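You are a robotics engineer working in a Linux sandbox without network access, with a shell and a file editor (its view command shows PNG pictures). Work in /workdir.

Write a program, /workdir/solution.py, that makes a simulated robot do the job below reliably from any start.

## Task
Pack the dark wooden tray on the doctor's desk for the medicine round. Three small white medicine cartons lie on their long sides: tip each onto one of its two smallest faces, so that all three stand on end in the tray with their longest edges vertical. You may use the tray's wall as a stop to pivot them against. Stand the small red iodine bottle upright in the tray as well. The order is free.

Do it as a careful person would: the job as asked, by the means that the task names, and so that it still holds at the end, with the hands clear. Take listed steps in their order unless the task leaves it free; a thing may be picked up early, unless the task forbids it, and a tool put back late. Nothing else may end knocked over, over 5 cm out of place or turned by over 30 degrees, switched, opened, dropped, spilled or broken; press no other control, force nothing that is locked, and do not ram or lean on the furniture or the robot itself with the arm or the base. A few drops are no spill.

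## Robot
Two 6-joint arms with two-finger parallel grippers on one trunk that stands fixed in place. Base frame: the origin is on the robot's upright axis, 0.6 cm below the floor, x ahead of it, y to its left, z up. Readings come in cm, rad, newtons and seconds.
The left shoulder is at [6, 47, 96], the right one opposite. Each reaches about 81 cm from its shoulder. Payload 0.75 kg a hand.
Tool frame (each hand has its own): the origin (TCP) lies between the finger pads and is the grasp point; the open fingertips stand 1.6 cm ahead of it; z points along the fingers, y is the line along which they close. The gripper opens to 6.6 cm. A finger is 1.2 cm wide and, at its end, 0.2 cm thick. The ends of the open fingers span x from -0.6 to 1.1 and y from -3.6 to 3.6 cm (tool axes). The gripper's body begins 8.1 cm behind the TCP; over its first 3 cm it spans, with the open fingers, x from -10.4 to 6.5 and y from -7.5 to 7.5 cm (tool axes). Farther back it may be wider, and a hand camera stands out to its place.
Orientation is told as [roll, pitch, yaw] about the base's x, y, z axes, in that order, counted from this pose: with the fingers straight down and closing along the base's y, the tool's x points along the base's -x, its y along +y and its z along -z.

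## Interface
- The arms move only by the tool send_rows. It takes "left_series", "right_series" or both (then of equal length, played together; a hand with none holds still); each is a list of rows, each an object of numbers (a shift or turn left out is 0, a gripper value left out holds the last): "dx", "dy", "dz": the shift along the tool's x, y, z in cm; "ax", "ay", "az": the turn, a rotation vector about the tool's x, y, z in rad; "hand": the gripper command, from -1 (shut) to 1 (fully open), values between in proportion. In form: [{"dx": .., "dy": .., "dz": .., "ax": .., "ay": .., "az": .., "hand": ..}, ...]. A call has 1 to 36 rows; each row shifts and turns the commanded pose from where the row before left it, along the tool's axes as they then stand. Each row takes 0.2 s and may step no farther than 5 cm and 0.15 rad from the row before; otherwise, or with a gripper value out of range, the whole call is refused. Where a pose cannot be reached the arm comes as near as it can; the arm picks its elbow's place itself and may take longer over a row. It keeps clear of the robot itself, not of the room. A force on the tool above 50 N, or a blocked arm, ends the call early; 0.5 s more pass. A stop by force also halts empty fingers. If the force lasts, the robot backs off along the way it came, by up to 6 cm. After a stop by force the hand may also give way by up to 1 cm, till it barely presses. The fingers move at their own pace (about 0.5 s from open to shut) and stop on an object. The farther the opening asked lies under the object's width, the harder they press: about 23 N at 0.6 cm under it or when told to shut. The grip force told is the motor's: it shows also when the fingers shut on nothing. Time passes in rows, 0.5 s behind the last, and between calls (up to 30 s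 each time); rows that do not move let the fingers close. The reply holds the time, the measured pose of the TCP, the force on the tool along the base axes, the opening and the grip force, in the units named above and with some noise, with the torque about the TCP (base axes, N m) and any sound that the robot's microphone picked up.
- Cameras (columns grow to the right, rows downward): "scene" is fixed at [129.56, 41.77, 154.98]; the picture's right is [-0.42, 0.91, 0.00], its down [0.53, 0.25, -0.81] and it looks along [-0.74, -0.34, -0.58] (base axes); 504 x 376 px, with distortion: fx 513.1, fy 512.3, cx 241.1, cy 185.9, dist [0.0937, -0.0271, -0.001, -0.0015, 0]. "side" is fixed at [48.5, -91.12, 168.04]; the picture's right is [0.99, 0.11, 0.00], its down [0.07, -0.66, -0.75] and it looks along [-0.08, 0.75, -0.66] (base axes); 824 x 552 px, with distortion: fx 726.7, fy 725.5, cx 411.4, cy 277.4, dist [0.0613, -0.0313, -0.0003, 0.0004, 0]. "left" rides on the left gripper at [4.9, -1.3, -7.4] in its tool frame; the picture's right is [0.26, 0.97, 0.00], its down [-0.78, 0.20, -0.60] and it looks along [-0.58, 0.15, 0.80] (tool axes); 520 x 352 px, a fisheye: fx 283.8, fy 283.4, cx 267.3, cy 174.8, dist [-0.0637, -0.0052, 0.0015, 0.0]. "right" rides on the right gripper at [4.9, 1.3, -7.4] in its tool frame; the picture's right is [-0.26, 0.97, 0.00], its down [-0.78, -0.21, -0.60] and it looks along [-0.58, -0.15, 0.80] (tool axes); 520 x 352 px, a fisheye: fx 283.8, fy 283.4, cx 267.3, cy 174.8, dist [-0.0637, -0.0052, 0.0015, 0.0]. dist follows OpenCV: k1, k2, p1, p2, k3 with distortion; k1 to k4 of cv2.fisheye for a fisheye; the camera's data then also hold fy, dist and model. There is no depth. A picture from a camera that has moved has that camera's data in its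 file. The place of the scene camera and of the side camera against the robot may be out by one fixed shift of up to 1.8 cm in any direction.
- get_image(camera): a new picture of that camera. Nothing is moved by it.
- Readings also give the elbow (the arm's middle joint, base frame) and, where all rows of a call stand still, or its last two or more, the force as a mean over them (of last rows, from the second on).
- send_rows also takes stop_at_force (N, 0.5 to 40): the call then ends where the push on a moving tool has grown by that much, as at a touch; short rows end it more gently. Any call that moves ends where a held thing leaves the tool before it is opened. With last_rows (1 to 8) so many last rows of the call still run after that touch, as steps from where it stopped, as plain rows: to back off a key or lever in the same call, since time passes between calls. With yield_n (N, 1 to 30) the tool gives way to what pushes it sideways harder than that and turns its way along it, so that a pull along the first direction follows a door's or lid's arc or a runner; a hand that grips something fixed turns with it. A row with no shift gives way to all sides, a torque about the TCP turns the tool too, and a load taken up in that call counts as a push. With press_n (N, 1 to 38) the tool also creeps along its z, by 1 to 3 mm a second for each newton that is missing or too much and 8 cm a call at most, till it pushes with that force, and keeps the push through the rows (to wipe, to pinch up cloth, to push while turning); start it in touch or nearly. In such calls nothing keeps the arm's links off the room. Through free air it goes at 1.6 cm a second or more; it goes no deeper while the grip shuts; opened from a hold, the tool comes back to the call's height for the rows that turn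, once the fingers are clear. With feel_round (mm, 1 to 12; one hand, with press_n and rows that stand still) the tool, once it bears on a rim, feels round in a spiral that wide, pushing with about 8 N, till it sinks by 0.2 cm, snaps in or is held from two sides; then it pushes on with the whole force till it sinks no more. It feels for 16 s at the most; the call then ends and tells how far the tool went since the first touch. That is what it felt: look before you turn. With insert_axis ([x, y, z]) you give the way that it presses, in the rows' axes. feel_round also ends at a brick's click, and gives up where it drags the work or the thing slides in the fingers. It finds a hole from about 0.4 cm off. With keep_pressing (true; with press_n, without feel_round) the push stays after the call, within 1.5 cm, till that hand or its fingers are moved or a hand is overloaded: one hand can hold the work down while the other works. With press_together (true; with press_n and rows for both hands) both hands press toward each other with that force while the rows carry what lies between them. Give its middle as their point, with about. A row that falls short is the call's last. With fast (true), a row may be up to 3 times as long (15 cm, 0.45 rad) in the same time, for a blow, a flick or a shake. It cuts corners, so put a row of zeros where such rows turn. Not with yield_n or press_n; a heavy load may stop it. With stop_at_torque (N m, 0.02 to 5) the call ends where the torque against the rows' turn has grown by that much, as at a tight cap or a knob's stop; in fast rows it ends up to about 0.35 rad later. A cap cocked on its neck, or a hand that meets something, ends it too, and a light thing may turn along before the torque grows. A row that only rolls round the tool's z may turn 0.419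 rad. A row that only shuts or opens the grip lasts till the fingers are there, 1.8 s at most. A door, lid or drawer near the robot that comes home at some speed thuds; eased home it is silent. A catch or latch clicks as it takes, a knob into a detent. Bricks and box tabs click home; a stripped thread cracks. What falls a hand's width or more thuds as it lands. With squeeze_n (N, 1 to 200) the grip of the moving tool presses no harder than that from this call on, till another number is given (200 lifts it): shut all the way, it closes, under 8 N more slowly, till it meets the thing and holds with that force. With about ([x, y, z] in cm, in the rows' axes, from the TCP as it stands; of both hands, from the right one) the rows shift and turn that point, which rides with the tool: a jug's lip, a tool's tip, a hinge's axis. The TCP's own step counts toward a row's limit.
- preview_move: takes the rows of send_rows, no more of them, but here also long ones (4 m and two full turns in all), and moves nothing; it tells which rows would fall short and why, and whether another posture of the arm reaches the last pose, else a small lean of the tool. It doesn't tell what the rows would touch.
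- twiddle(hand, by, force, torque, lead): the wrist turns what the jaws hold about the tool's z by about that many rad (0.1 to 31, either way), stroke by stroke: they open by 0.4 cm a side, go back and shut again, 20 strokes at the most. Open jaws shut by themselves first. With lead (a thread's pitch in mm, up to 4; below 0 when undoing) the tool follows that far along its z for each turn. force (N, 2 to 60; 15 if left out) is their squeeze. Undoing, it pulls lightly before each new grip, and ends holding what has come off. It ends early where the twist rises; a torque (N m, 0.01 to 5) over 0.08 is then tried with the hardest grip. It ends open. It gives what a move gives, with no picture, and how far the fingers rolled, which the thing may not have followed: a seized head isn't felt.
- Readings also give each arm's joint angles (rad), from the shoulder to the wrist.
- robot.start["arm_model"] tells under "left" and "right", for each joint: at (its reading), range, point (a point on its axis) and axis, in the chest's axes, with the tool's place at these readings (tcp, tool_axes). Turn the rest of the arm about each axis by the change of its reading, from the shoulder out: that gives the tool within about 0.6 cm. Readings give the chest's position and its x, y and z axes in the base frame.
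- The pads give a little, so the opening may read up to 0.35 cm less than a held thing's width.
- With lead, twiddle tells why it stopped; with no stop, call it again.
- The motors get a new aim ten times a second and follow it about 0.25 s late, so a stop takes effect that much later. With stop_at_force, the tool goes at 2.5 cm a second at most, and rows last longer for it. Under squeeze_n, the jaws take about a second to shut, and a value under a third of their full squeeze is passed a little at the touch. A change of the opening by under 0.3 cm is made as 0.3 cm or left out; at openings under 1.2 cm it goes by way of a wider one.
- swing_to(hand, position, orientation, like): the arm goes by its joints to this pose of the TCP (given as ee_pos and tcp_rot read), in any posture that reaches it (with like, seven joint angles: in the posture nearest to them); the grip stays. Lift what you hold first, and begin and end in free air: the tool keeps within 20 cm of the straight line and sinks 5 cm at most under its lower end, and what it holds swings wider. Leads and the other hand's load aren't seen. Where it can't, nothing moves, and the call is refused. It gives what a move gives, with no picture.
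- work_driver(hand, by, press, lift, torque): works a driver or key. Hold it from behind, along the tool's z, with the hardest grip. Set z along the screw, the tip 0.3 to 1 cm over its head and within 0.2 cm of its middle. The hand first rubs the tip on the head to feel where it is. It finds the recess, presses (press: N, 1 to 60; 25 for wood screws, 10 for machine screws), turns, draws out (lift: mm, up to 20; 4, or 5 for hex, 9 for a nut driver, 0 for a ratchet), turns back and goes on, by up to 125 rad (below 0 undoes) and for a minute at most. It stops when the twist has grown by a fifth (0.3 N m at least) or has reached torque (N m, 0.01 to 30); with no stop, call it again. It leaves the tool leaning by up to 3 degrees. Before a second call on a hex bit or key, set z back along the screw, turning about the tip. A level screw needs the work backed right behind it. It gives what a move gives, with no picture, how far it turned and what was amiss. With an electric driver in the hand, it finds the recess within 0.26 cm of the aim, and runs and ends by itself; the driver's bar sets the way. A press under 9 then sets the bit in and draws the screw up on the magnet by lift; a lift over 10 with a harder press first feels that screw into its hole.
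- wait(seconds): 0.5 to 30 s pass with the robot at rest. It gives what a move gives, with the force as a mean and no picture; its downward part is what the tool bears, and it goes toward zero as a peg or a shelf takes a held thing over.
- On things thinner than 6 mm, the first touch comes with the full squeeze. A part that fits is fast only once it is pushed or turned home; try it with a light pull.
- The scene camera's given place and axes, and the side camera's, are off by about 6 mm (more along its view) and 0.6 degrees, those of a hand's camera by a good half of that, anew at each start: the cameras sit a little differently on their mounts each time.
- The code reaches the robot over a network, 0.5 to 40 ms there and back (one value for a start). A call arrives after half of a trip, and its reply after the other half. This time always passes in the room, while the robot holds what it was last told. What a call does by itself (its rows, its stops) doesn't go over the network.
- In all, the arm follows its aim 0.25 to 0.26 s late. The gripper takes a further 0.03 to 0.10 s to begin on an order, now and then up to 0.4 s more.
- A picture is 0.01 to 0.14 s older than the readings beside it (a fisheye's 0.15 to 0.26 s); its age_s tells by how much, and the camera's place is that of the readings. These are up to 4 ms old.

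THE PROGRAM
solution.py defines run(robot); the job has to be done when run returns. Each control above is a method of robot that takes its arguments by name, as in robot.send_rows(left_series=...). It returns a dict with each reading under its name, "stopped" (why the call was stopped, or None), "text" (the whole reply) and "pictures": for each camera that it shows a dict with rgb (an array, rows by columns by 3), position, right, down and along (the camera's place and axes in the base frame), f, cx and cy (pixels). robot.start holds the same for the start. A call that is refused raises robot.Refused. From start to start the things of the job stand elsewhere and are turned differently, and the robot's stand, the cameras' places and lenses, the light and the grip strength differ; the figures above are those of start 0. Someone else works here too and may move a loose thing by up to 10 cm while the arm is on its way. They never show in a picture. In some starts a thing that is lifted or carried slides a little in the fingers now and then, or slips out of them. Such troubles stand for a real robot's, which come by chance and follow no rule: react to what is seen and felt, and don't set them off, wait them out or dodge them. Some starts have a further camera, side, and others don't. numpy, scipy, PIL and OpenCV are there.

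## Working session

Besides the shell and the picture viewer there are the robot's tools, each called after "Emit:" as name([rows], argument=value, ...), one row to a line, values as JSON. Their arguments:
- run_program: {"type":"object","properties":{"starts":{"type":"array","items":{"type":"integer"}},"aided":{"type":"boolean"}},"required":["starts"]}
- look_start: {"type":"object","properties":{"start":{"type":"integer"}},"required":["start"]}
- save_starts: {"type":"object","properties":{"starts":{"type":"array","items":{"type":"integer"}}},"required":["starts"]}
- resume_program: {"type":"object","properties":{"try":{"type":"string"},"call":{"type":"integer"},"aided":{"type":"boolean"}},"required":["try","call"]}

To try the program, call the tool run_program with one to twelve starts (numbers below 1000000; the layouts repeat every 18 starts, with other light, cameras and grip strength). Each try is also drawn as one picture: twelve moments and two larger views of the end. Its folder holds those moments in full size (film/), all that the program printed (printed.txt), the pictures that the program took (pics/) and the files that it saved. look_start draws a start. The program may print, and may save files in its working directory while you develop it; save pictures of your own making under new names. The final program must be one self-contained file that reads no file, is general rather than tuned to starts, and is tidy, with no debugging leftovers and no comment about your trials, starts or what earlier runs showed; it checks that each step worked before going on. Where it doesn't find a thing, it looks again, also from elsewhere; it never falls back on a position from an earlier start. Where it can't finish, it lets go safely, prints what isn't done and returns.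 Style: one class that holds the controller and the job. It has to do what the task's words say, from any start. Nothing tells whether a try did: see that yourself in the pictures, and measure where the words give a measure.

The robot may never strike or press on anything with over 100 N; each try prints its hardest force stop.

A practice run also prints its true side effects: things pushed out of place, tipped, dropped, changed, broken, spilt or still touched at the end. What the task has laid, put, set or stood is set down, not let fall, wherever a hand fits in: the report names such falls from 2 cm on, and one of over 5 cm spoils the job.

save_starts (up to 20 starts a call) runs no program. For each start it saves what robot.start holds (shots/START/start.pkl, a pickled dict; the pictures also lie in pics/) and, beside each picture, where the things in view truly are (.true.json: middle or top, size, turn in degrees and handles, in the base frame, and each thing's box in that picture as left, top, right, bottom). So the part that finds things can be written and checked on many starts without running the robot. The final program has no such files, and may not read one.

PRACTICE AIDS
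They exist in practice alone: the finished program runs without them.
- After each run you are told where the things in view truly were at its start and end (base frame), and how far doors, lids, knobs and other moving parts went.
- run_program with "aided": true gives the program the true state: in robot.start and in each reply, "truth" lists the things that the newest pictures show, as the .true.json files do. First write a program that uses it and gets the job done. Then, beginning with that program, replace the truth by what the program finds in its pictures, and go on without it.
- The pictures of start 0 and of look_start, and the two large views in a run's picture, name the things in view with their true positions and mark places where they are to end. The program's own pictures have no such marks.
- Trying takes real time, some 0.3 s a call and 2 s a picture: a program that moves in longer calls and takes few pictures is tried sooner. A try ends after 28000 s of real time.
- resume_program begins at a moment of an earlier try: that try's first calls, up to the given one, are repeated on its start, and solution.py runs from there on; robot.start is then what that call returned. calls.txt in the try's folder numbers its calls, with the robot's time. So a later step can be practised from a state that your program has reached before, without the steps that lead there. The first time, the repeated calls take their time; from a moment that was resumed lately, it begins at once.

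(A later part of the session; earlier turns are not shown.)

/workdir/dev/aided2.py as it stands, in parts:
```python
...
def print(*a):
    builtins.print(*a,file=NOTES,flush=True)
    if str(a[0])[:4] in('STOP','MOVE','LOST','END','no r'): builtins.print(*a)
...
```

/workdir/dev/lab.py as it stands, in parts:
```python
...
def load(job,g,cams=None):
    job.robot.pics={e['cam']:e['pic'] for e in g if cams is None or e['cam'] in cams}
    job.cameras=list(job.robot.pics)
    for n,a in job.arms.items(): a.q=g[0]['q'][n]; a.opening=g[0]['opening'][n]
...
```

Emit:
run_program(starts=[70,71,72,73,74,75,76,77,78,79,80,81], aided=true)

```text
start 70: the program ran to its end; ended at 390 s after 232 calls; force stops 0; side effects: none; picture: runs/021_start70/film.png
truly, at the start (base frame, cm): medicine box middle [31.0, -6.0, 76.5], turned -11.0 degrees; wooden tray middle [51.3, 2.2, 77.1], turned -84.0 degrees; medicine box middle [29.7, 1.6, 76.5], turned -177.0 degrees; medicine box middle [31.1, 9.1, 76.5], turned -79.0 degrees; iodine bottle middle [36.0, 23.5, 78.2], turned -94.0 degrees; wooden tray top [51.3, 2.2, 75.3], turned -84.0 degrees; keyboard three key middle [65.2, 18.0, 75.6], slid to -0.0 (shut 0.0, open 0.2); keyboard six key middle [65.4, 15.9, 75.7], slid to -0.0 (shut 0.0, open 0.2); mouse mat middle [52.5, 3.0, 74.1], turned -154.0 degrees; keyboard nine key middle [65.5, 13.8, 75.8], slid to -0.0 (shut 0.0, open 0.2); keyboard two key middle [67.3, 18.1, 75.6], slid to -0.0 (shut 0.0, open 0.2); pen middle [66.6, 25.9, 74.5], turned -174.0 degrees; keyboard five key middle [67.5, 16.0, 75.7], slid to -0.0 (shut 0.0, open 0.2); keyboard eight key middle [67.6, 13.9, 75.8], slid to -0.0 (shut 0.0, open 0.2); keyboard zero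 key middle [69.3, 20.4, 75.5], slid to -0.0 (shut 0.0, open 0.2); keyboard one key middle [69.4, 18.3, 75.6], slid to -0.0 (shut 0.0, open 0.2)
truly, at the end (base frame, cm): medicine box middle [56.7, -0.4, 79.1], turned 170.0 degrees; wooden tray middle [51.3, 2.2, 77.1], turned -84.0 degrees; medicine box middle [56.0, 9.5, 79.1], turned -10.0 degrees; medicine box middle [47.0, -5.4, 79.1], turned -10.0 degrees; iodine bottle middle [45.5, 8.5, 79.5], turned -51.0 degrees; wooden tray top [51.3, 2.2, 75.3], turned -84.0 degrees
truly, parts that move: keyboard three key slides from 0 (shut) to 2 (open) mm: -0 at the start, -0 to -0 on the way, -0 at the end; keyboard six key slides from 0 (shut) to 2 (open) mm: -0 at the start, -0 to -0 on the way, -0 at the end; keyboard nine key slides from 0 (shut) to 2 (open) mm: -0 at the start, -0 to -0 on the way, -0 at the end; keyboard two key slides from 0 (shut) to 2 (open) mm: -0 at the start, -0 to -0 on the way, -0 at the end; keyboard five key slides from 0 (shut) to 2 (open) mm: -0 at the start, -0 to -0 on the way, -0 at the end; keyboard eight key slides from 0 (shut) to 2 (open) mm: -0 at the start, -0 to -0 on the way, -0 at the end; keyboard zero key slides from 0 (shut) to 2 (open) mm: -0 at the start, -0 to -0 on the way, -0 at the end; keyboard one key slides from 0 (shut) to 2 (open) mm: -0 at the start, -0 to -0 on the way, -0 at the end
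All three cartons and the bottle stand in the tray.

start 71: the program ran to its end; ended at 378 s after 232 calls; force stops 0; side effects: none; picture: runs/021_start71/film.png
truly, at the start (base frame, cm): medicine box middle [37.0, -20.2, 77.2], turned 131.0 degrees; wooden tray middle [56.4, 0.2, 77.9], turned -93.0 degrees; medicine box middle [35.5, -8.2, 77.2], turned 168.0 degrees; medicine box middle [36.1, 7.3, 77.2], turned 109.0 degrees; iodine bottle middle [33.2, 22.6, 79.0], turned 18.0 degrees; wooden tray top [56.4, 0.2, 76.1], turned -93.0 degrees; mouse mat middle [57.8, 0.7, 74.9], turned -163.0 degrees
truly, at the end (base frame, cm): medicine box middle [61.8, -7.0, 79.9], turned 163.0 degrees; wooden tray middle [56.5, 0.2, 77.9], turned -93.0 degrees; medicine box middle [58.7, 3.8, 79.9], turned -17.0 degrees; medicine box middle [51.5, -2.6, 79.9], turned -17.0 degrees; iodine bottle middle [50.8, 7.5, 80.3], turned 69.0 degrees; wooden tray top [56.5, 0.2, 76.1], turned -93.0 degrees
truly, parts that move: desk upper drawer slides from 0 (shut) to 330 (open) mm: 0 at the start, 0 to 0 on the way, 0 at the end; keyboard nine key slides from 0 (shut) to 2 (open) mm: -0 at the start, -0 to -0 on the way, -0 at the end; keyboard six key slides from 0 (shut) to 2 (open) mm: -0 at the start, -0 to -0 on the way, -0 at the end; keyboard eight key slides from 0 (shut) to 2 (open) mm: -0 at the start, -0 to -0 on the way, -0 at the end; keyboard three key slides from 0 (shut) to 2 (open) mm: -0 at the start, -0 to -0 on the way, -0 at the end; keyboard five key slides from 0 (shut) to 2 (open) mm: -0 at the start, -0 to -0 on the way, -0 at the end; keyboard seven key slides from 0 (shut) to 2 (open) mm: -0 at the start, -0 to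 -0 on the way, -0 at the end; keyboard two key slides from 0 (shut) to 2 (open) mm: -0 at the start, -0 to -0 on the way, -0 at the end
All three cartons and the bottle stand in the tray.

start 72: the program ran to its end; ended at 423 s after 247 calls; force stops 0; side effects: none; picture: runs/021_start72/film.png
truly, at the start (base frame, cm): medicine box middle [41.2, -18.9, 77.1], turned 51.0 degrees; wooden tray middle [59.0, 1.8, 77.8], turned -87.0 degrees; medicine box middle [38.2, -5.0, 77.1], turned 57.0 degrees; medicine box middle [41.1, 5.0, 77.1], turned 63.0 degrees; iodine bottle middle [36.0, 12.6, 78.8], turned -72.0 degrees; wooden tray top [59.0, 1.8, 75.9], turned -87.0 degrees; mouse mat middle [60.3, 2.5, 74.7], turned -157.0 degrees; desk upper drawer middle [49.6, 10.3, 59.9], slid to 0.0 (shut 0.0, open 33.0)
truly, at the end (base frame, cm): medicine box middle [54.6, -5.1, 79.8], turned 166.0 degrees; wooden tray middle [59.0, 1.8, 77.8], turned -87.0 degrees; medicine box middle [64.4, 5.2, 79.8], turned 166.0 degrees; medicine box middle [54.2, 1.3, 79.8], turned -14.0 degrees; iodine bottle middle [57.2, 8.4, 80.1], turned -70.0 degrees
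truly, parts that move: desk upper drawer slides from 0 (shut) to 330 (open) mm: 0 at the start, 0 to 0 on the way, 0 at the end; keyboard nine key slides from 0 (shut) to 2 (open) mm: -0 at the start, -0 to -0 on the way, -0 at the end; keyboard six key slides from 0 (shut) to 2 (open) mm: -0 at the start, -0 to -0 on the way, -0 at the end; keyboard eight key slides from 0 (shut) to 2 (open) mm: -0 at the start, -0 to -0 on the way, -0 at the end; keyboard three key slides from 0 (shut) to 2 (open) mm: -0 at the start, -0 to -0 on the way, -0 at the end; keyboard five key slides from 0 (shut) to 2 (open) mm: -0 at the start, -0 to -0 on the way, -0 at the end; keyboard two key slides from 0 (shut) to 2 (open) mm: -0 at the start, -0 to -0 on the way, -0 at the end; keyboard seven key slides from 0 (shut) to 2 (open) mm: -0 at the start, -0 to -0 on the way, -0 at the end
!changed 4 by [0.0 0.0 0.0] 0.0 bel 0.73 err [-0.2 -7.0  0.0] tilt 0 h 5.0 foot 0.0
!pick failed 6.6
All three cartons and the bottle stand in the tray.

start 73: the program ran to its end; ended at 394 s after 241 calls; force stops 0; side effects: none; picture: runs/021_start73/film.png
truly, at the start (base frame, cm): medicine box middle [31.1, -12.3, 76.5], turned 124.0 degrees; wooden tray middle [54.8, 2.3, 77.2], turned -91.0 degrees; medicine box middle [32.1, -2.1, 76.5], turned -171.0 degrees; medicine box middle [38.0, 12.7, 76.5], turned 44.0 degrees; iodine bottle middle [50.0, 23.0, 78.3], turned -150.0 degrees; wooden tray top [54.8, 2.3, 75.3], turned -91.0 degrees; mouse mat middle [56.1, 2.9, 74.2], turned -161.0 degrees; keyboard three key middle [70.5, 16.3, 75.7], slid to -0.0 (shut 0.0, open 0.2); keyboard six key middle [70.3, 14.2, 75.8], slid to -0.0 (shut 0.0, open 0.2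); keyboard nine key middle [70.2, 12.1, 75.8], slid to -0.0 (shut 0.0, open 0.2); keyboard two key middle [72.6, 16.2, 75.7], slid to -0.0 (shut 0.0, open 0.2); keyboard five key middle [72.4, 14.1, 75.8], slid to -0.0 (shut 0.0, open 0.2); keyboard eight key middle [72.3, 12.0, 75.8], slid to -0.0 (shut 0.0, open 0.2)
truly, at the end (base frame, cm): medicine box middle [56.7, -4.6, 79.2], turned -19.0 degrees; wooden tray middle [54.8, 2.3, 77.2], turned -91.0 degrees; medicine box middle [49.9, 2.1, 79.2], turned -19.0 degrees; medicine box middle [60.4, 5.4, 79.2], turned -19.0 degrees; iodine bottle middle [53.6, 8.9, 79.5], turned -96.0 degrees; wooden tray top [54.8, 2.3, 75.3], turned -91.0 degrees
truly, parts that move: keyboard three key slides from 0 (shut) to 2 (open) mm: -0 at the start, -0 to -0 on the way, -0 at the end; keyboard six key slides from 0 (shut) to 2 (open) mm: -0 at the start, -0 to -0 on the way, -0 at the end; keyboard nine key slides from 0 (shut) to 2 (open) mm: -0 at the start, -0 to -0 on the way, -0 at the end; keyboard two key slides from 0 (shut) to 2 (open) mm: -0 at the start, -0 to -0 on the way, -0 at the end; keyboard five key slides from 0 (shut) to 2 (open) mm: -0 at the start, -0 to -0 on the way, -0 at the end; keyboard eight key slides from 0 (shut) to 2 (open) mm: -0 at the start, -0 to -0 on the way, -0 at the end; desk upper drawer slides from 0 (shut) to 330 (open) mm: 0 at the start, 0 to 0 on the way, 0 at the end; keyboard seven key slides from 0 (shut) to 2 (open) mm: -0 at the start, -0 to -0 on the way, -0 at the end
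All three cartons and the bottle stand in the tray.

start 74: the program ran to its end; ended at 381 s after 235 calls; force stops 0; side effects: none; picture: runs/021_start74/film.png
truly, at the start (base frame, cm): medicine box middle [42.6, -15.6, 76.1], turned -82.0 degrees; wooden tray middle [57.0, 4.8, 76.7], turned -87.0 degrees; medicine box middle [39.2, -2.8, 76.1], turned -133.0 degrees; medicine box middle [32.9, 13.0, 76.1], turned -112.0 degrees; iodine bottle middle [40.0, 21.2, 77.8], turned -93.0 degrees; wooden tray top [57.0, 4.8, 74.9], turned -87.0 degrees; mouse mat middle [58.3, 5.5, 73.7], turned -157.0 degrees
truly, at the end (base frame, cm): medicine box middle [56.3, -1.9, 78.7], turned 167.0 degrees; wooden tray middle [57.1, 4.8, 76.7], turned -87.0 degrees; medicine box middle [62.6, 8.5, 78.7], turned -13.0 degrees; medicine box middle [52.1, 4.3, 78.7], turned 167.0 degrees; iodine bottle middle [51.9, 11.6, 79.1], turned -173.0 degrees; wooden tray top [57.1, 4.8, 74.9], turned -87.0 degrees
truly, parts that move: desk upper drawer slides from 0 (shut) to 330 (open) mm: 0 at the start, 0 to 0 on the way, 0 at the end; keyboard nine key slides from 0 (shut) to 2 (open) mm: -0 at the start, -0 to -0 on the way, -0 at the end; keyboard six key slides from 0 (shut) to 2 (open) mm: -0 at the start, -0 to -0 on the way, -0 at the end; keyboard eight key slides from 0 (shut) to 2 (open) mm: -0 at the start, -0 to -0 on the way, -0 at the end; keyboard three key slides from 0 (shut) to 2 (open) mm: -0 at the start, -0 to -0 on the way, -0 at the end; keyboard five key slides from 0 (shut) to 2 (open) mm: -0 at the start, -0 to -0 on the way, -0 at the end; keyboard seven key slides from 0 (shut) to 2 (open) mm: -0 at the start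, -0 to -0 on the way, -0 at the end; keyboard two key slides from 0 (shut) to 2 (open) mm: -0 at the start, -0 to -0 on the way, -0 at the end
All three cartons and the bottle stand in the tray.

start 75: the program ran to its end; ended at 421 s after 264 calls; force stops 0; side effects: none; picture: runs/021_start75/film.png
truly, at the start (base frame, cm): medicine box middle [31.6, -20.2, 76.9], turned 143.0 degrees; wooden tray middle [49.9, 1.0, 77.6], turned -92.0 degrees; medicine box middle [29.6, -0.8, 76.9], turned -46.0 degrees; medicine box middle [25.6, 15.9, 76.9], turned 94.0 degrees; iodine bottle middle [28.8, 23.3, 78.7], turned 178.0 degrees; wooden tray top [49.9, 1.0, 75.7], turned -92.0 degrees; mouse mat middle [51.2, 1.6, 74.5], turned -162.0 degrees
truly, at the end (base frame, cm): medicine box middle [55.5, -5.8, 79.6], turned 8.0 degrees; wooden tray middle [49.9, 1.0, 77.6], turned -92.0 degrees; medicine box middle [44.8, 1.5, 79.6], turned -172.0 degrees; medicine box middle [44.3, -9.5, 79.6], turned 8.0 degrees; iodine bottle middle [52.2, 7.7, 79.9], turned -96.0 degrees; wooden tray top [49.9, 1.0, 75.7], turned -92.0 degrees
truly, parts that move: desk upper drawer slides from 0 (shut) to 330 (open) mm: 0 at the start, 0 to 0 on the way, 0 at the end; keyboard nine key slides from 0 (shut) to 2 (open) mm: -0 at the start, -0 to -0 on the way, -0 at the end; keyboard eight key slides from 0 (shut) to 2 (open) mm: -0 at the start, -0 to -0 on the way, -0 at the end; keyboard six key slides from 0 (shut) to 2 (open) mm: -0 at the start, -0 to -0 on the way, -0 at the end; keyboard seven key slides from 0 (shut) to 2 (open) mm: -0 at the start, -0 to -0 on the way, -0 at the end; keyboard five key slides from 0 (shut) to 2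 (open) mm: -0 at the start, -0 to -0 on the way, -0 at the end; keyboard print key slides from 0 (shut) to 2 (open) mm: -0 at the start, -0 to -0 on the way, -0 at the end; keyboard three key slides from 0 (shut) to 2 (open) mm: -0 at the start, -0 to -0 on the way, -0 at the end
!relay 0s carton side left held [0.0 0.0 2.2] open 5.6 endlean 0 m -1.0 room 0.8 [-20.0  -2.7] head -64
!changed 4 by [0.0 0.0 0.0] 0.0 bel 0.51 err [-4.1  5.3  0.0] tilt 0 h 5.0 foot 0.0
!pick failed 5.77
All three cartons and the bottle stand in the tray.

start 76: the program ran to its end; ended at 380 s after 232 calls; force stops 0; side effects: none; picture: runs/021_start76/film.png
truly, at the start (base frame, cm): medicine box middle [33.2, -14.1, 76.5], turned 14.0 degrees; wooden tray middle [50.0, 0.1, 77.1], turned -88.0 degrees; medicine box middle [29.1, -4.8, 76.5], turned 41.0 degrees; medicine box middle [32.2, 9.1, 76.5], turned -21.0 degrees; iodine bottle middle [26.9, 16.0, 78.2], turned 150.0 degrees; wooden tray top [50.0, 0.1, 75.3], turned -88.0 degrees; mouse mat middle [51.3, 0.8, 74.1], turned -158.0 degrees; keyboard nine key middle [64.8, 10.8, 75.8], slid to -0.0 (shut 0.0, open 0.2); keyboard six key middle [64.8, 12.9, 75.7], slid to -0.0 (shut 0.0, open 0.2); keyboard three key middle [64.8, 15.0, 75.6], slid to -0.0 (shut 0.0, open 0.2); keyboard eight key middle [66.9, 10.9, 75.8], slid to -0.0 (shut 0.0, open 0.2); keyboard five key middle [66.9, 13.0, 75.7], slid to -0.0 (shut 0.0, open 0.2); keyboard two key middle [66.9, 15.1, 75.6], slid to -0.0 (shut 0.0, open 0.2); desk upper drawer middle [40.6, 8.7, 59.3], slid to 0.0 (shut 0.0, open 33.0); keyboard seven key middle [69.0, 10.9, 75.8], slid to -0.0 (shut 0.0, open 0.2); keyboard four key middle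 [69.0, 13.0, 75.7], slid to -0.0 (shut 0.0, open 0.2)
truly, at the end (base frame, cm): medicine box middle [55.9, -6.7, 79.1], turned 173.0 degrees; wooden tray middle [50.0, 0.1, 77.1], turned -88.0 degrees; medicine box middle [45.3, -4.0, 79.1], turned 173.0 degrees; medicine box middle [55.5, 3.5, 79.1], turned 173.0 degrees; iodine bottle middle [44.1, 6.0, 79.5], turned -120.0 degrees; wooden tray top [50.0, 0.1, 75.3], turned -88.0 degrees
truly, parts that move: keyboard nine key slides from 0 (shut) to 2 (open) mm: -0 at the start, -0 to -0 on the way, -0 at the end; keyboard six key slides from 0 (shut) to 2 (open) mm: -0 at the start, -0 to -0 on the way, -0 at the end; keyboard three key slides from 0 (shut) to 2 (open) mm: -0 at the start, -0 to -0 on the way, -0 at the end; keyboard eight key slides from 0 (shut) to 2 (open) mm: -0 at the start, -0 to -0 on the way, -0 at the end; keyboard five key slides from 0 (shut) to 2 (open) mm: -0 at the start, -0 to -0 on the way, -0 at the end; keyboard two key slides from 0 (shut) to 2 (open) mm: -0 at the start, -0 to -0 on the way, -0 at the end; desk upper drawer slides from 0 (shut) to 330 (open) mm: 0 at the start, 0 to 0 on the way, 0 at the end; keyboard seven key slides from 0 (shut) to 2 (open) mm: -0 at the start, -0 to -0 on the way, -0 at the end
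All three cartons and the bottle stand in the tray.

start 77: the program ran to its end; ended at 418 s after 248 calls; force stops 0; side effects: none; picture: runs/021_start77/film.png
truly, at the start (base frame, cm): medicine box middle [28.0, -17.9, 77.0], turned 66.0 degrees; wooden tray middle [51.5, 0.7, 77.7], turned -92.0 degrees; medicine box middle [36.3, -1.3, 77.0], turned -96.0 degrees; medicine box middle [28.9, -5.5, 77.0], turned -145.0 degrees; iodine bottle middle [30.1, 22.2, 78.7], turned -171.0 degrees; wooden tray top [51.5, 0.7, 75.8], turned -92.0 degrees; mouse mat middle [52.8, 1.3, 74.6], turned -162.0 degrees
truly, at the end (base frame, cm): medicine box middle [46.6, -2.2, 79.7], turned -22.0 degrees; wooden tray middle [51.5, 0.7, 77.7], turned -92.0 degrees; medicine box middle [57.3, 7.3, 79.7], turned -22.0 degrees; medicine box middle [57.0, -2.8, 79.7], turned -22.0 degrees; iodine bottle middle [46.8, 7.8, 80.0], turned -89.0 degrees; wooden tray top [51.5, 0.7, 75.8], turned -92.0 degrees
truly, parts that move: desk upper drawer slides from 0 (shut) to 330 (open) mm: 0 at the start, 0 to 0 on the way, 0 at the end; keyboard nine key slides from 0 (shut) to 2 (open) mm: -0 at the start, -0 to -0 on the way, -0 at the end; keyboard six key slides from 0 (shut) to 2 (open) mm: -0 at the start, -0 to -0 on the way, -0 at the end; keyboard eight key slides from 0 (shut) to 2 (open) mm: -0 at the start, -0 to -0 on the way, -0 at the end; keyboard three key slides from 0 (shut) to 2 (open) mm: -0 at the start, -0 to -0 on the way, -0 at the end; keyboard five key slides from 0 (shut) to 2 (open) mm: -0 at the start, -0 to -0 on the way, -0 at the end; keyboard two key slides from 0 (shut) to 2 (open) mm: -0 at the start, -0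 to -0 on the way, -0 at the end; keyboard seven key slides from 0 (shut) to 2 (open) mm: -0 at the start, -0 to -0 on the way, -0 at the end
!changed 4 by [0.0 0.0 0.0] 0.0 bel 0.91 err [-5.2 -0.5  0.1] tilt 0 h 5.0 foot 0.0
!pick failed 6.6
All three cartons and the bottle stand in the tray.

start 78: the program ran to its end; ended at 430 s after 255 calls; force stops 0; side effects: none; picture: runs/021_start78/film.png
truly, at the start (base frame, cm): medicine box middle [42.3, -12.6, 76.7], turned 79.0 degrees; wooden tray middle [58.5, -2.3, 77.4], turned -95.0 degrees; medicine box middle [42.9, 0.9, 76.7], turned 63.0 degrees; medicine box middle [41.7, 11.4, 76.7], turned -144.0 degrees; iodine bottle middle [37.5, 20.3, 78.5], turned 8.0 degrees; wooden tray top [58.5, -2.3, 75.6], turned -95.0 degrees; mouse mat middle [59.9, -1.8, 74.4], turned -165.0 degrees
truly, at the end (base frame, cm): medicine box middle [53.2, -4.9, 79.4], turned 163.0 degrees; wooden tray middle [58.5, -2.3, 77.4], turned -95.0 degrees; medicine box middle [63.5, -5.8, 79.4], turned -17.0 degrees; medicine box middle [60.8, 1.0, 79.4], turned 163.0 degrees; iodine bottle middle [54.0, 4.5, 79.8], turned 73.0 degrees; wooden tray top [58.5, -2.3, 75.6], turned -95.0 degrees
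truly, parts that move: desk upper drawer slides from 0 (shut) to 330 (open) mm: 0 at the start, 0 to 0 on the way, 0 at the end; keyboard nine key slides from 0 (shut) to 2 (open) mm: -0 at the start, -0 to -0 on the way, -0 at the end; keyboard six key slides from 0 (shut) to 2 (open) mm: -0 at the start, -0 to -0 on the way, -0 at the end; keyboard three key slides from 0 (shut) to 2 (open) mm: -0 at the start, -0 to -0 on the way, -0 at the end; keyboard eight key slides from 0 (shut) to 2 (open) mm: -0 at the start, -0 to -0 on the way, -0 at the end; keyboard five key slides from 0 (shut) to 2 (open) mm: -0 at the start, -0 to -0 on the way, -0 at the end; keyboard two key slides from 0 (shut) to 2 (open) mm: -0 at the start, -0 to -0 on the way, -0 at the end; keyboard seven key slides from 0 (shut) to 2 (open) mm: -0 at the start, -0 to -0 on the way, -0 at the end
!changed 4 by [0.0 0.0 0.0] 0.0 bel 0.29 err [4.3 2.9 0.0] tilt 0 h 5.0 foot 0.0
!pick failed 4.22
All three cartons and the bottle stand in the tray.

start 79: the program ran to its end; ended at 432 s after 264 calls; force stops 0; side effects: none; picture: runs/021_start79/film.png
truly, at the start (base frame, cm): medicine box middle [35.2, -17.8, 77.5], turned -122.0 degrees; wooden tray middle [52.7, 4.6, 78.2], turned -83.0 degrees; medicine box middle [31.4, -5.2, 77.5], turned -54.0 degrees; medicine box middle [34.1, 5.0, 77.5], turned -53.0 degrees; iodine bottle middle [28.0, 15.4, 79.2], turned 120.0 degrees; wooden tray top [52.7, 4.6, 76.3], turned -83.0 degrees; mouse mat middle [53.9, 5.4, 75.1], turned -153.0 degrees; keyboard three key middle [66.3, 20.6, 76.6], slid to -0.0 (shut 0.0, open 0.2); keyboard six key middle [66.5, 18.5, 76.7], slid to -0.0 (shut 0.0, open 0.2);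 keyboard nine key middle [66.7, 16.4, 76.8], slid to -0.0 (shut 0.0, open 0.2); keyboard two key middle [68.4, 20.8, 76.6], slid to -0.0 (shut 0.0, open 0.2); keyboard five key middle [68.6, 18.7, 76.7], slid to -0.0 (shut 0.0, open 0.2); keyboard eight key middle [68.8, 16.6, 76.8], slid to -0.0 (shut 0.0, open 0.2); pen middle [67.5, 28.6, 75.5], turned -173.0 degrees; keyboard one key middle [70.5, 21.0, 76.6], slid to -0.0 (shut 0.0, open 0.2); keyboard four key middle [70.7, 18.9, 76.7], slid to -0.0 (shut 0.0, open 0.2)
truly, at the end (base frame, cm): medicine box middle [58.0, 5.2, 80.2], turned -8.0 degrees; wooden tray middle [52.7, 4.6, 78.2], turned -83.0 degrees; medicine box middle [51.8, -2.5, 80.2], turned -8.0 degrees; medicine box middle [47.6, 4.1, 80.2], turned 172.0 degrees; iodine bottle middle [53.9, 11.3, 80.5], turned -171.0 degrees; wooden tray top [52.7, 4.6, 76.3], turned -83.0 degrees
truly, parts that move: keyboard three key slides from 0 (shut) to 2 (open) mm: -0 at the start, -0 to -0 on the way, -0 at the end; keyboard six key slides from 0 (shut) to 2 (open) mm: -0 at the start, -0 to -0 on the way, -0 at the end; keyboard nine key slides from 0 (shut) to 2 (open) mm: -0 at the start, -0 to -0 on the way, -0 at the end; keyboard two key slides from 0 (shut) to 2 (open) mm: -0 at the start, -0 to -0 on the way, -0 at the end; keyboard five key slides from 0 (shut) to 2 (open) mm: -0 at the start, -0 to -0 on the way, -0 at the end; keyboard eight key slides from 0 (shut) to 2 (open) mm: -0 at the start, -0 to -0 on the way, -0 at the end; keyboard one key slides from 0 (shut) to 2 (open) mm: -0 at the start, -0 to -0 on the way, -0 at the end; keyboard four key slides from 0 (shut) to 2 (open) mm: -0 at the start, -0 to -0 on the way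, -0 at the end
!changed 4 by [0.0 0.0 0.0] 0.0 bel 0.42 err [-3.7  8.5 -0.0] tilt 0 h 5.0 foot 0.0
!pick failed 6.59
All three cartons and the bottle stand in the tray.

start 80: the program ran to its end; ended at 391 s after 235 calls; force stops 0; side effects: none; picture: runs/021_start80/film.png
truly, at the start (base frame, cm): medicine box middle [38.4, -21.6, 76.9], turned -176.0 degrees; wooden tray middle [58.2, -8.4, 77.6], turned -96.0 degrees; medicine box middle [38.4, -12.7, 76.9], turned 5.0 degrees; medicine box middle [37.6, -2.1, 76.9], turned 38.0 degrees; iodine bottle middle [41.8, 7.3, 78.7], turned 127.0 degrees; wooden tray top [58.2, -8.4, 75.8], turned -96.0 degrees; mouse mat middle [59.6, -7.9, 74.6], turned -166.0 degrees
truly, at the end (base frame, cm): medicine box middle [61.1, -1.7, 79.6], turned -152.0 degrees; wooden tray middle [58.2, -8.4, 77.6], turned -96.0 degrees; medicine box middle [53.4, -7.9, 79.6], turned 28.0 degrees; medicine box middle [63.5, -12.3, 79.6], turned 28.0 degrees; iodine bottle middle [53.0, -14.7, 80.0], turned 150.0 degrees; wooden tray top [58.2, -8.4, 75.8], turned -96.0 degrees
truly, parts that move: desk upper drawer slides from 0 (shut) to 330 (open) mm: 0 at the start, 0 to 0 on the way, 0 at the end; keyboard nine key slides from 0 (shut) to 2 (open) mm: -0 at the start, -0 to -0 on the way, -0 at the end; keyboard six key slides from 0 (shut) to 2 (open) mm: -0 at the start, -0 to -0 on the way, -0 at the end; keyboard three key slides from 0 (shut) to 2 (open) mm: -0 at the start, -0 to -0 on the way, -0 at the end; keyboard eight key slides from 0 (shut) to 2 (open) mm: -0 at the start, -0 to -0 on the way, -0 at the end; keyboard five key slides from 0 (shut) to 2 (open) mm: -0 at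 the start, -0 to -0 on the way, -0 at the end; keyboard two key slides from 0 (shut) to 2 (open) mm: -0 at the start, -0 to -0 on the way, -0 at the end; keyboard seven key slides from 0 (shut) to 2 (open) mm: -0 at the start, -0 to -0 on the way, -0 at the end
All three cartons and the bottle stand in the tray.

start 81: the program ran to its end; ended at 452 s after 267 calls; force stops 0; side effects: none; picture: runs/021_start81/film.png
truly, at the start (base frame, cm): medicine box middle [33.9, -17.7, 76.3], turned -66.0 degrees; wooden tray middle [50.7, -0.2, 77.0], turned -87.0 degrees; medicine box middle [30.1, -8.5, 76.3], turned -130.0 degrees; medicine box middle [30.4, 2.9, 76.3], turned 114.0 degrees; iodine bottle middle [25.4, 19.5, 78.0], turned -137.0 degrees; wooden tray top [50.7, -0.2, 75.1], turned -87.0 degrees; mouse mat middle [51.9, 0.5, 73.9], turned -157.0 degrees; keyboard three key middle [65.4, 14.8, 75.4], slid to -0.0 (shut 0.0, open 0.2); keyboard six key middle [65.4, 12.7, 75.5], slid to -0.0 (shut 0.0, open 0.2); keyboard nine key middle [65.5, 10.6, 75.6], slid to -0.0 (shut 0.0, open 0.2); keyboard two key middle [67.5, 14.9, 75.4], slid to -0.0 (shut 0.0, open 0.2); keyboard five key middle [67.5, 12.8, 75.5], slid to -0.0 (shut 0.0, open 0.2); keyboard eight key middle [67.5, 10.7, 75.6], slid to -0.0 (shut 0.0, open 0.2); pen middle [67.1, 22.7, 74.3], turned -177.0 degrees; keyboard zero key middle [69.5, 17.0, 75.3], slid to -0.0 (shut 0.0, open 0.2); keyboard one key middle [69.6, 14.9, 75.4], slid to -0.0 (shut 0.0, open 0.2)
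truly, at the end (base frame, cm): medicine box middle [45.8, 3.4, 79.0], turned -26.0 degrees; wooden tray middle [50.7, -0.2, 77.0], turned -87.0 degrees; medicine box middle [46.0, -7.0, 79.0], turned -26.0 degrees; medicine box middle [56.4, -3.3, 79.0], turned -26.0 degrees; iodine bottle middle [56.0, 6.7, 79.3], turned -10.0 degrees; wooden tray top [50.7, -0.2, 75.1], turned -87.0 degrees
truly, parts that move: keyboard three key slides from 0 (shut) to 2 (open) mm: -0 at the start, -0 to -0 on the way, -0 at the end; keyboard six key slides from 0 (shut) to 2 (open) mm: -0 at the start, -0 to -0 on the way, -0 at the end; keyboard nine key slides from 0 (shut) to 2 (open) mm: -0 at the start, -0 to -0 on the way, -0 at the end; keyboard two key slides from 0 (shut) to 2 (open) mm: -0 at the start, -0 to -0 on the way, -0 at the end; keyboard five key slides from 0 (shut) to 2 (open) mm: -0 at the start, -0 to -0 on the way, -0 at the end; keyboard eight key slides from 0 (shut) to 2 (open) mm: -0 at the start, -0 to -0 on the way, -0 at the end; keyboard zero key slides from 0 (shut) to 2 (open) mm: -0 at the start, -0 to -0 on the way, -0 at the end; keyboard one key slides from 0 (shut) to 2 (open) mm: -0 at the start, -0 to -0 on the way, -0 at the end
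!pick failed 6.57
All three cartons and the bottle stand in the tray.
```

```bash
cd /workdir; cat runs/021_start81/notes.txt | cut -c1-200
```

```text
[18] survey 15s [49.7  0.0 74.2]
[18]      carton side [-20.0   3.9] bel 0.56 err [ 0.2 -0.2 -0.0] tilt 0 h 5.0 foot 0.0
[18]      carton side [-17.4 -16.7] bel 0.60 err [ 0.3 -0.1  0.0] tilt 0 h 5.0 foot 0.0
[18]      carton side [-20.7  -7.5] bel 0.50 err [ 0.3 -0.3  0.0] tilt 0 h 5.0 foot 0.0
[18]      bottle end [-24.3  20.7] bel 0.46 err [-0.1 -0.3  0.1] tilt 0 h 8.5 foot 0.0
[18] plan 6s carton side right held [0.0 0.0 1.3] open 6.6 endlean 62 m 0.0 room 2.1 [ 5.5 -3.5] head 12
[24]   track 4 by [-1.3 -0.3  0.2] 0.6 bel 0.01 0.01 0.01 0.00 err [ 0.2 -0.2 -0.0] tilt 0 h 5.0 foot 0.0
[26]     settle [ 0.1  0.1 -0.1] 0.1
[29]     settle [-0.2 -0.1 -0.4] 0.4
[33]   track 4 by [-0.0 -0.0  0.1] 0.5 bel 0.02 0.01 0.08 0.01 err [ 0.1 -0.2 -0.0] tilt 0 h 5.0 foot 0.0
[34]     settle [0.0 0.2 0.1] 0.5
[35]     settle [-0.1 -0.1 -0.1] 0.3
[36]   shut 2.94
[40]   slide [ 0.1 -0.1 -0.0] [0.2 0.3 0.2]
[40] plan 4s carton side right held [ 0.2 -0.1  1.2] open 6.6 endlean 63 m 0.0 room 2.1 [ 5.5 -3.5] head 12
[46]   slide [-0.1  0.0 -0.0] [0.3 0.6 0.3]
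[46]   track 4 by [-1.4  0.3 -0.4] 0.8 bel 0.01 0.03 0.00 err [ 0.1 -0.0 -0.2] tilt 87 h 8.0 foot 4.5
[47]     settle [-0.1  0.2 -0.1] 0.7
[50]     settle [-0.1  0.2 -0.3] 0.5
[56]   lowered [ 0.2  0.2 -0.0] [-12.2, -13.5, 12.2]
[75] survey 14s [49.7  0.0 74.2]
[75]      carton side [-17.4 -16.7] bel 0.59 err [ 0.3 -0.1  0.1] tilt 0 h 5.0 foot 0.0
[75]      carton end [ 5.5 -3.4] bel 0.52 err [ 0.0 -0.0 -0.1] tilt 90 h 7.8 foot 1.3
[75]      carton side [-20.7  -7.5] bel 0.48 err [ 0.3 -0.3  0.0] tilt 0 h 5.0 foot 0.0
[75]      bottle end [-24.4  20.7] bel 0.42 err [-0.1 -0.4  0.1] tilt 0 h 8.5 foot 0.0
[75] plan 4s bottle end left held [-0.4  0.0 -1.1] open 6.6 endlean 22 m 0.0 room 1.3 [5.5 7.0] head -24
[81]   track 4 by [-1.0 -0.1  0.4] 1.0 bel 0.00 0.00 0.08 0.01 err [-0.1 -0.4  0.1] tilt 0 h 8.5 foot 0.0
[82]     settle [ 0.2 -0.0  0.0] 0.2
[83]     settle [ 0.1 -0.1  0.2] 0.6
[87]   track 4 by [-0.1  0.2 -0.0] 0.5 bel 0.01 0.00 0.07 0.01 err [-0.1 -0.4  0.1] tilt 0 h 8.5 foot 0.0
[87]     settle [0.1 0.0 0.1] 0.6
[88]     settle [-0.1  0.1 -0.2] 0.5
[89]   shut 4.47
[91] !pick failed 6.57
[107] survey 15s [49.7  0.0 74.2]
[107]      carton side [-17.4 -16.7] bel 0.59 err [ 0.3 -0.1  0.1] tilt 0 h 5.0 foot 0.0
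[107]      carton end [ 5.5 -3.4] bel 0.51 err [ 0.0 -0.0 -0.1] tilt 90 h 7.8 foot 1.3
[107]      carton side [-20.7  -7.5] bel 0.48 err [ 0.3 -0.3  0.0] tilt 0 h 5.0 foot 0.0
[107]      bottle end [-24.7  21.9] bel 0.45 err [-0.1 -0.3  0.1] tilt 0 h 8.5 foot 0.0
[107] plan 4s carton side right held [1.4 0.0 1.7] open 6.6 endlean 70 m -0.4 room 2.3 [-5.0 -7.0] head 1
[113]   track 4 by [-0.5 -0.4  0.2] 0.4 bel 0.00 0.00 0.04 0.00 err [ 0.3 -0.3  0.0] tilt 0 h 5.0 foot 0.0
[114]     settle [-0.0  0.1 -0.0] 0.4
[116]     settle [ 0.0 -0.0 -0.1] 0.9
[120]   track 4 by [-0.0  0.1 -0.0] 0.2 bel 0.00 0.00 0.03 0.00 err [ 0.2 -0.3  0.0] tilt 0 h 5.0 foot 0.0
[120]     settle [ 0.1  0.2 -0.1] 1.0
[121]     settle [ 0.2 -0.1  0.1] 0.3
[122]   shut 2.94
[126]   slide [-0.2  0.0  0.5] [-0.2 -3.5  0.3]
[126] plan 2s carton side right held [1.3 0.0 2.3] open 6.6 endlean 67 m -0.4 room 2.3 [-5.0 -7.0] head 1
[132]   slide [-0.0 -0.1  0.2] [ 0.1 -0.8 -0.0]
[132]   track 4 by [-0.5  0.1 -0.1] 0.6 bel 0.01 0.02 0.00 err [ 0.1 -0.1 -0.3] tilt 90 h 7.9 foot 5.0
[133]     settle [-0.0 -0.1 -0.1] 0.8
[134]     settle [-0.0  0.1 -0.1] 0.5
[141]   lowered [ 0.2  0.3 -0.3] [-8.0, -13.6, 15.9]
[160] survey 14s [49.8 -0.0 74.2]
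[160]      carton end [-5.0 -6.7] bel 0.58 err [ 0.1 -0.2 -0.1] tilt 90 h 7.8 foot 1.3
[160]      carton side [-17.4 -16.8] bel 0.59 err [ 0.3 -0.2  0.1] tilt 0 h 5.0 foot 0.0
[160]      carton end [ 5.4 -3.4] bel 0.50 err [-0.0 -0.0 -0.1] tilt 90 h 7.8 foot 1.3
[160]      bottle end [-24.7  21.9] bel 0.45 err [-0.1 -0.3  0.1] tilt 0 h 8.5 foot 0.0
[160] plan 1s bottle end left held [-0.9  0.0 -0.8] open 6.6 endlean 50 m 0.0 room 2.4 [5.5 7.0] head 6
[166]   track 4 by [-0.4 -0.2 -0.1] 0.6 bel 0.00 0.01 0.00 0.08 err [-0.0 -0.3  0.1] tilt 0 h 8.5 foot 0.0
[167]     settle [ 0.2 -0.2  0.0] 0.9
[169]     settle [-0.1 -0.0 -0.1] 0.7
[173]   track 4 by [-0.1 -0.1 -0.2] 0.2 bel 0.00 0.02 0.00 0.08 err [-0.0 -0.4  0.1] tilt 0 h 8.5 foot 0.0
[175]     settle [ 0.0  0.0 -0.2] 0.5
[176]     settle [ 0.2 -0.1  0.2] 0.2
[177]   shut 3.72
[181]   slide [ 0.0  0.0 -0.0] [ 0.1 -0.1 -0.2]
[181] plan 1s bottle end left held [-0.8  0.0 -0.6] open 6.6 endlean 50 m 0.0 room 2.4 [5.5 7.0] head 6
[188]   slide [ 0.1 -0.0  0.4] [0.0 1.4 0.6]
[188]   track 4 by [-1.2 -0.1  0.2] 0.3 bel 0.02 0.00 0.10 err [ 0.0  0.1 -0.2] tilt 2 h 8.7 foot 4.3
[189]     settle [ 0.0 -0.0 -0.1] 0.4
[190]     settle [0.1 0.0 0.0] 0.2
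[197]   lowered [ 0.3 -0.2 -0.3] [-5.4, 6.6, 11.6]
[215] survey 15s [49.7  0.0 74.1]
[215]      carton end [-5.0 -6.7] bel 0.58 err [ 0.1 -0.1 -0.0] tilt 90 h 7.8 foot 1.3
[215]      carton side [-17.5 -16.7] bel 0.59 err [ 0.2 -0.1  0.1] tilt 0 h 5.0 foot 0.0
[215]      bottle end [5.6 6.5] bel 0.47 err [-0.0 -0.1  0.1] tilt 0 h 8.5 foot 1.3
[215]      carton end [ 5.5 -3.4] bel 0.49 err [ 0.0 -0.0 -0.1] tilt 90 h 7.8 foot 1.3
[215] plan 1s carton side right held [-0.3 -0.0  1.2] open 6.6 endlean 46 m 0.0 room 1.1 [-5.0  3.5] head 8
[221]   track 4 by [-0.1  0.2  0.4] 0.3 bel 0.02 0.01 0.02 0.07 err [ 0.2 -0.2  0.0] tilt 0 h 5.0 foot 0.0
[222]     settle [0.1 0.2 0.1] 0.5
[223]     settle [-0.0  0.0 -0.1] 0.2
[227]   track 4 by [-0.0  0.2 -0.2] 1.0 bel 0.00 0.01 0.01 0.05 err [ 0.2 -0.1  0.1] tilt 0 h 5.0 foot 0.0
[228]     settle [-0.1  0.1 -0.1] 0.2
[229]     settle [-0.0  0.0  0.0] 0.3
[230]   shut 2.94
[234]   slide [-0.0  0.0  0.1] [-0.7  2.7 -0.8]
[234] plan 0s carton side right held [-0.3  0.0  1.4] open 6.6 endlean 49 m 0.0 room 1.1 [-5.0  3.5] head 8
[241]   slide [-0.1  0.0  0.1] [ 0.3  2.9 -0.5]
[241]   track 4 by [-0.2  0.0  0.1] 0.8 bel 0.00 0.01 0.03 err [ 0.0 -0.1 -0.2] tilt 86 h 8.1 foot 4.6
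[241]     settle [-0.2 -0.1 -0.1] 3.2
[242]     settle [-0.1 -0.1 -0.2] 0.8
[248]   lowered [ 0.3  0.3 -0.3] [-6.7, -13.6, 8.9]
[267] survey 13s [49.7  0.1 74.1]
[267]      carton end [-4.7  3.7] bel 0.61 err [ 0.1 -0.1 -0.0] tilt 90 h 7.8 foot 1.3
[267]      carton end [-5.0 -6.7] bel 0.55 err [ 0.1 -0.1 -0.0] tilt 90 h 7.8 foot 1.3
[267]      bottle end [5.6 6.6] bel 0.48 err [-0.1 -0.1  0.1] tilt 0 h 8.5 foot 1.3
[267]      carton end [ 5.5 -3.4] bel 0.49 err [-0.1 -0.0 -0.1] tilt 90 h 7.8 foot 1.3
```

View /workdir/runs/021_start81/film.png

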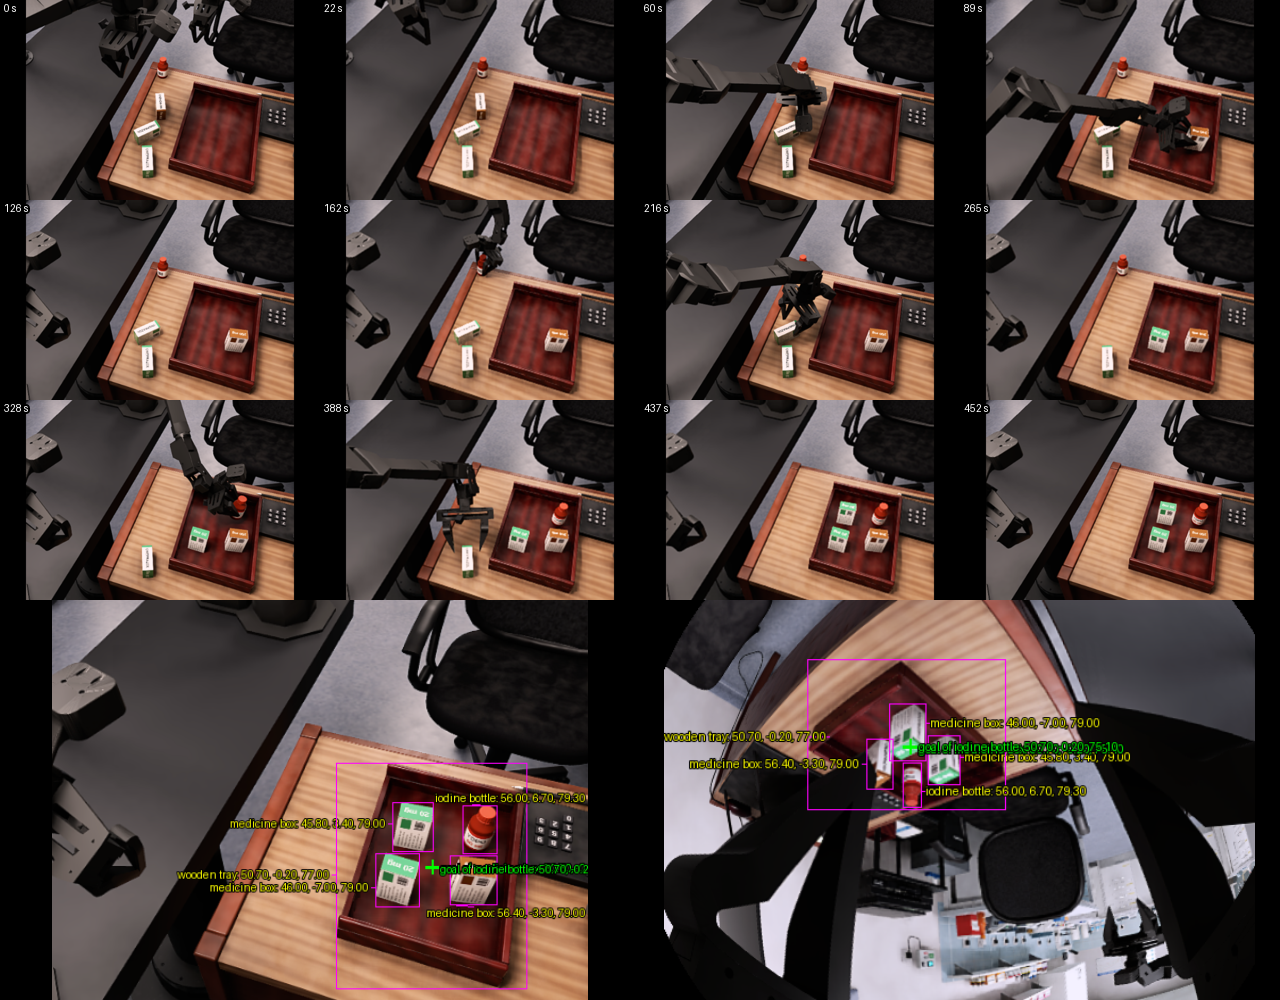

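```bash
cd /workdir/dev; cat logs.py; python - <<'E'
import pickle,glob,cv2,numpy as np
L=sum([pickle.load(open(f,'rb')) for f in sorted(glob.glob('../runs/021_start81/log*.pkl'))],[])
for i in range(84,93):
    n,k,r=L[i]
    print(i,n,{a:(b if not isinstance(b,list) else len(b)) for a,b in k.items()},r.get('clock'),r.get('left_ee_pos'),r.get('left_opening'),r.get('left_gripper_force'),r.get('left_ft_force'),[ (t['centre'],t['tilt']) for t in r['truth'] if t['name'][0]=='i'])
print(L[89][2]['text'])
ims=[cv2.imdecode(p['rgb'],1)[...,::-1] for i in range(84,88) for k,p in L[i][2]['pictures'].items() if k in('left','side')]
h=max(i.shape[0] for i in ims)
cv2.imwrite('../v/a.png',np.hstack([cv2.resize(i,None,fx=h/i.shape[0],fy=h/i.shape[0]) for i in ims]))
E
grep -h "  shut" ../runs/02[01]*/notes.txt ../runs/01[89]*/notes.txt | awk '{print $3}' | sort -n | uniq -c | tr '\n' ';'
```

```text
import pickle,glob,cv2,numpy as np
def getlog(run):
    d=glob.glob(f'/workdir/runs/{run}')[0]
    return [e for f in sorted(glob.glob(d+'/log0*.pkl')) for e in pickle.load(open(f,'rb'))]
def pic(r):
    (k,p),=r['pictures'].items(); return k,{**p,'rgb':cv2.imdecode(p['rgb'],1)}
84 get_image {'camera': 'scene'} None None None None None [([25.4, 19.5, 78.0], 0)]
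85 get_image {'camera': 'right'} None None None None None [([25.4, 19.5, 78.0], 0)]
86 get_image {'camera': 'left'} None None None None None [([25.4, 19.5, 78.0], 0)]
87 get_image {'camera': 'side'} None None None None None [([25.4, 19.5, 78.0], 0)]
88 send_rows {'left_series': 6} 155.9 [24.67, 19.84, 76.32] 6.6 0.1 [3.3, -0.9, 7.5] [([25.4, 19.5, 78.0], 0)]
89 send_rows {'left_series': 4, 'squeeze_n': 14.0} 162.1 [24.04, 20.58, 76.25] 4.47 12.0 [-4.9, 15.8, 24.8] [([24.9, 20.7, 78.0], 0)]
90 send_rows {'left_series': 4} 163.6 [24.57, 20.02, 76.33] 6.57 0.4 [-2.1, 5.3, 12.2] [([24.9, 20.7, 78.0], 0)]
91 send_rows {'left_series': 11} 166.3 [26.52, 21.88, 82.18] 6.57 0.0 [-0.7, -1.1, -10.2] [([24.9, 20.7, 78.0], 0)]
92 send_rows {'left_series': 4} 167.6 [26.58, 22.1, 85.18] 6.57 0.1 [-0.6, 0.5, -9.3] [([24.9, 20.7, 78.0], 0)]
clock: 162.1
left_ee_pos: [24.04, 20.58, 76.25]
left_tcp_rot: [-0.04, -0.358, -2.452]
left_ft_force: [-4.9, 15.8, 24.8]
left_mean force: [-3.43, 13.05, 21.73]
left_wrist_torque: [0.67, -0.12, 0.3]
left_opening: 4.47
left_gripper_force: 12.0
left_joint angles: [0.756, 0.426, 0.0, 2.189, 0.56, 0.696, -2.168]
left_elbow: [18.99, 34.79, 120.89]
right_ee_pos: [21.8, -31.92, 109.02]
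right_tcp_rot: [-0.011, -0.446, 1.274]
right_ft_force: [7.2, 5.9, 8.6]
right_mean force: [7.54, 5.46, 8.44]
right_wrist_torque: [-0.29, 0.31, 0.07]
right_opening: 6.6
right_gripper_force: 0.0
right_joint angles: [0.483, -0.705, 0.0, 2.131, 0.309, 1.393, -0.794]
right_elbow: [-7.21, -53.91, 122.69]
left joints allow a turn about the tool's z of: [0.873, -5.236]
chest position: [-0.04, 0.03, 96.02]
chest axes: [[1.0, 0.0, 0.0004], [0.0, 1.0, -0.0003], [-0.0004, 0.0003, 1.0]]
      1 2.72;      1 2.77;      1 2.85;      5 2.88;      6 2.89;     11 2.9;     13 2.91;     31 2.92;      8 2.93;     22 2.94;      4 2.95;      2 2.96;      1 2.97;      1 3.61;      1 3.64;      2 3.67;      1 3.68;      2 3.69;      2 3.71;      1 3.72;      1 3.73;      5 3.74;      3 3.75;      1 3.76;      2 3.78;      1 3.79;      4 3.8;      3 3.81;      2 3.82;      1 3.84;      1 3.85;      1 3.86;      1 3.87;      1 4.26;      1 4.47;      1 4.83;      1 4.86;      1 4.92;      1 6.35;
```

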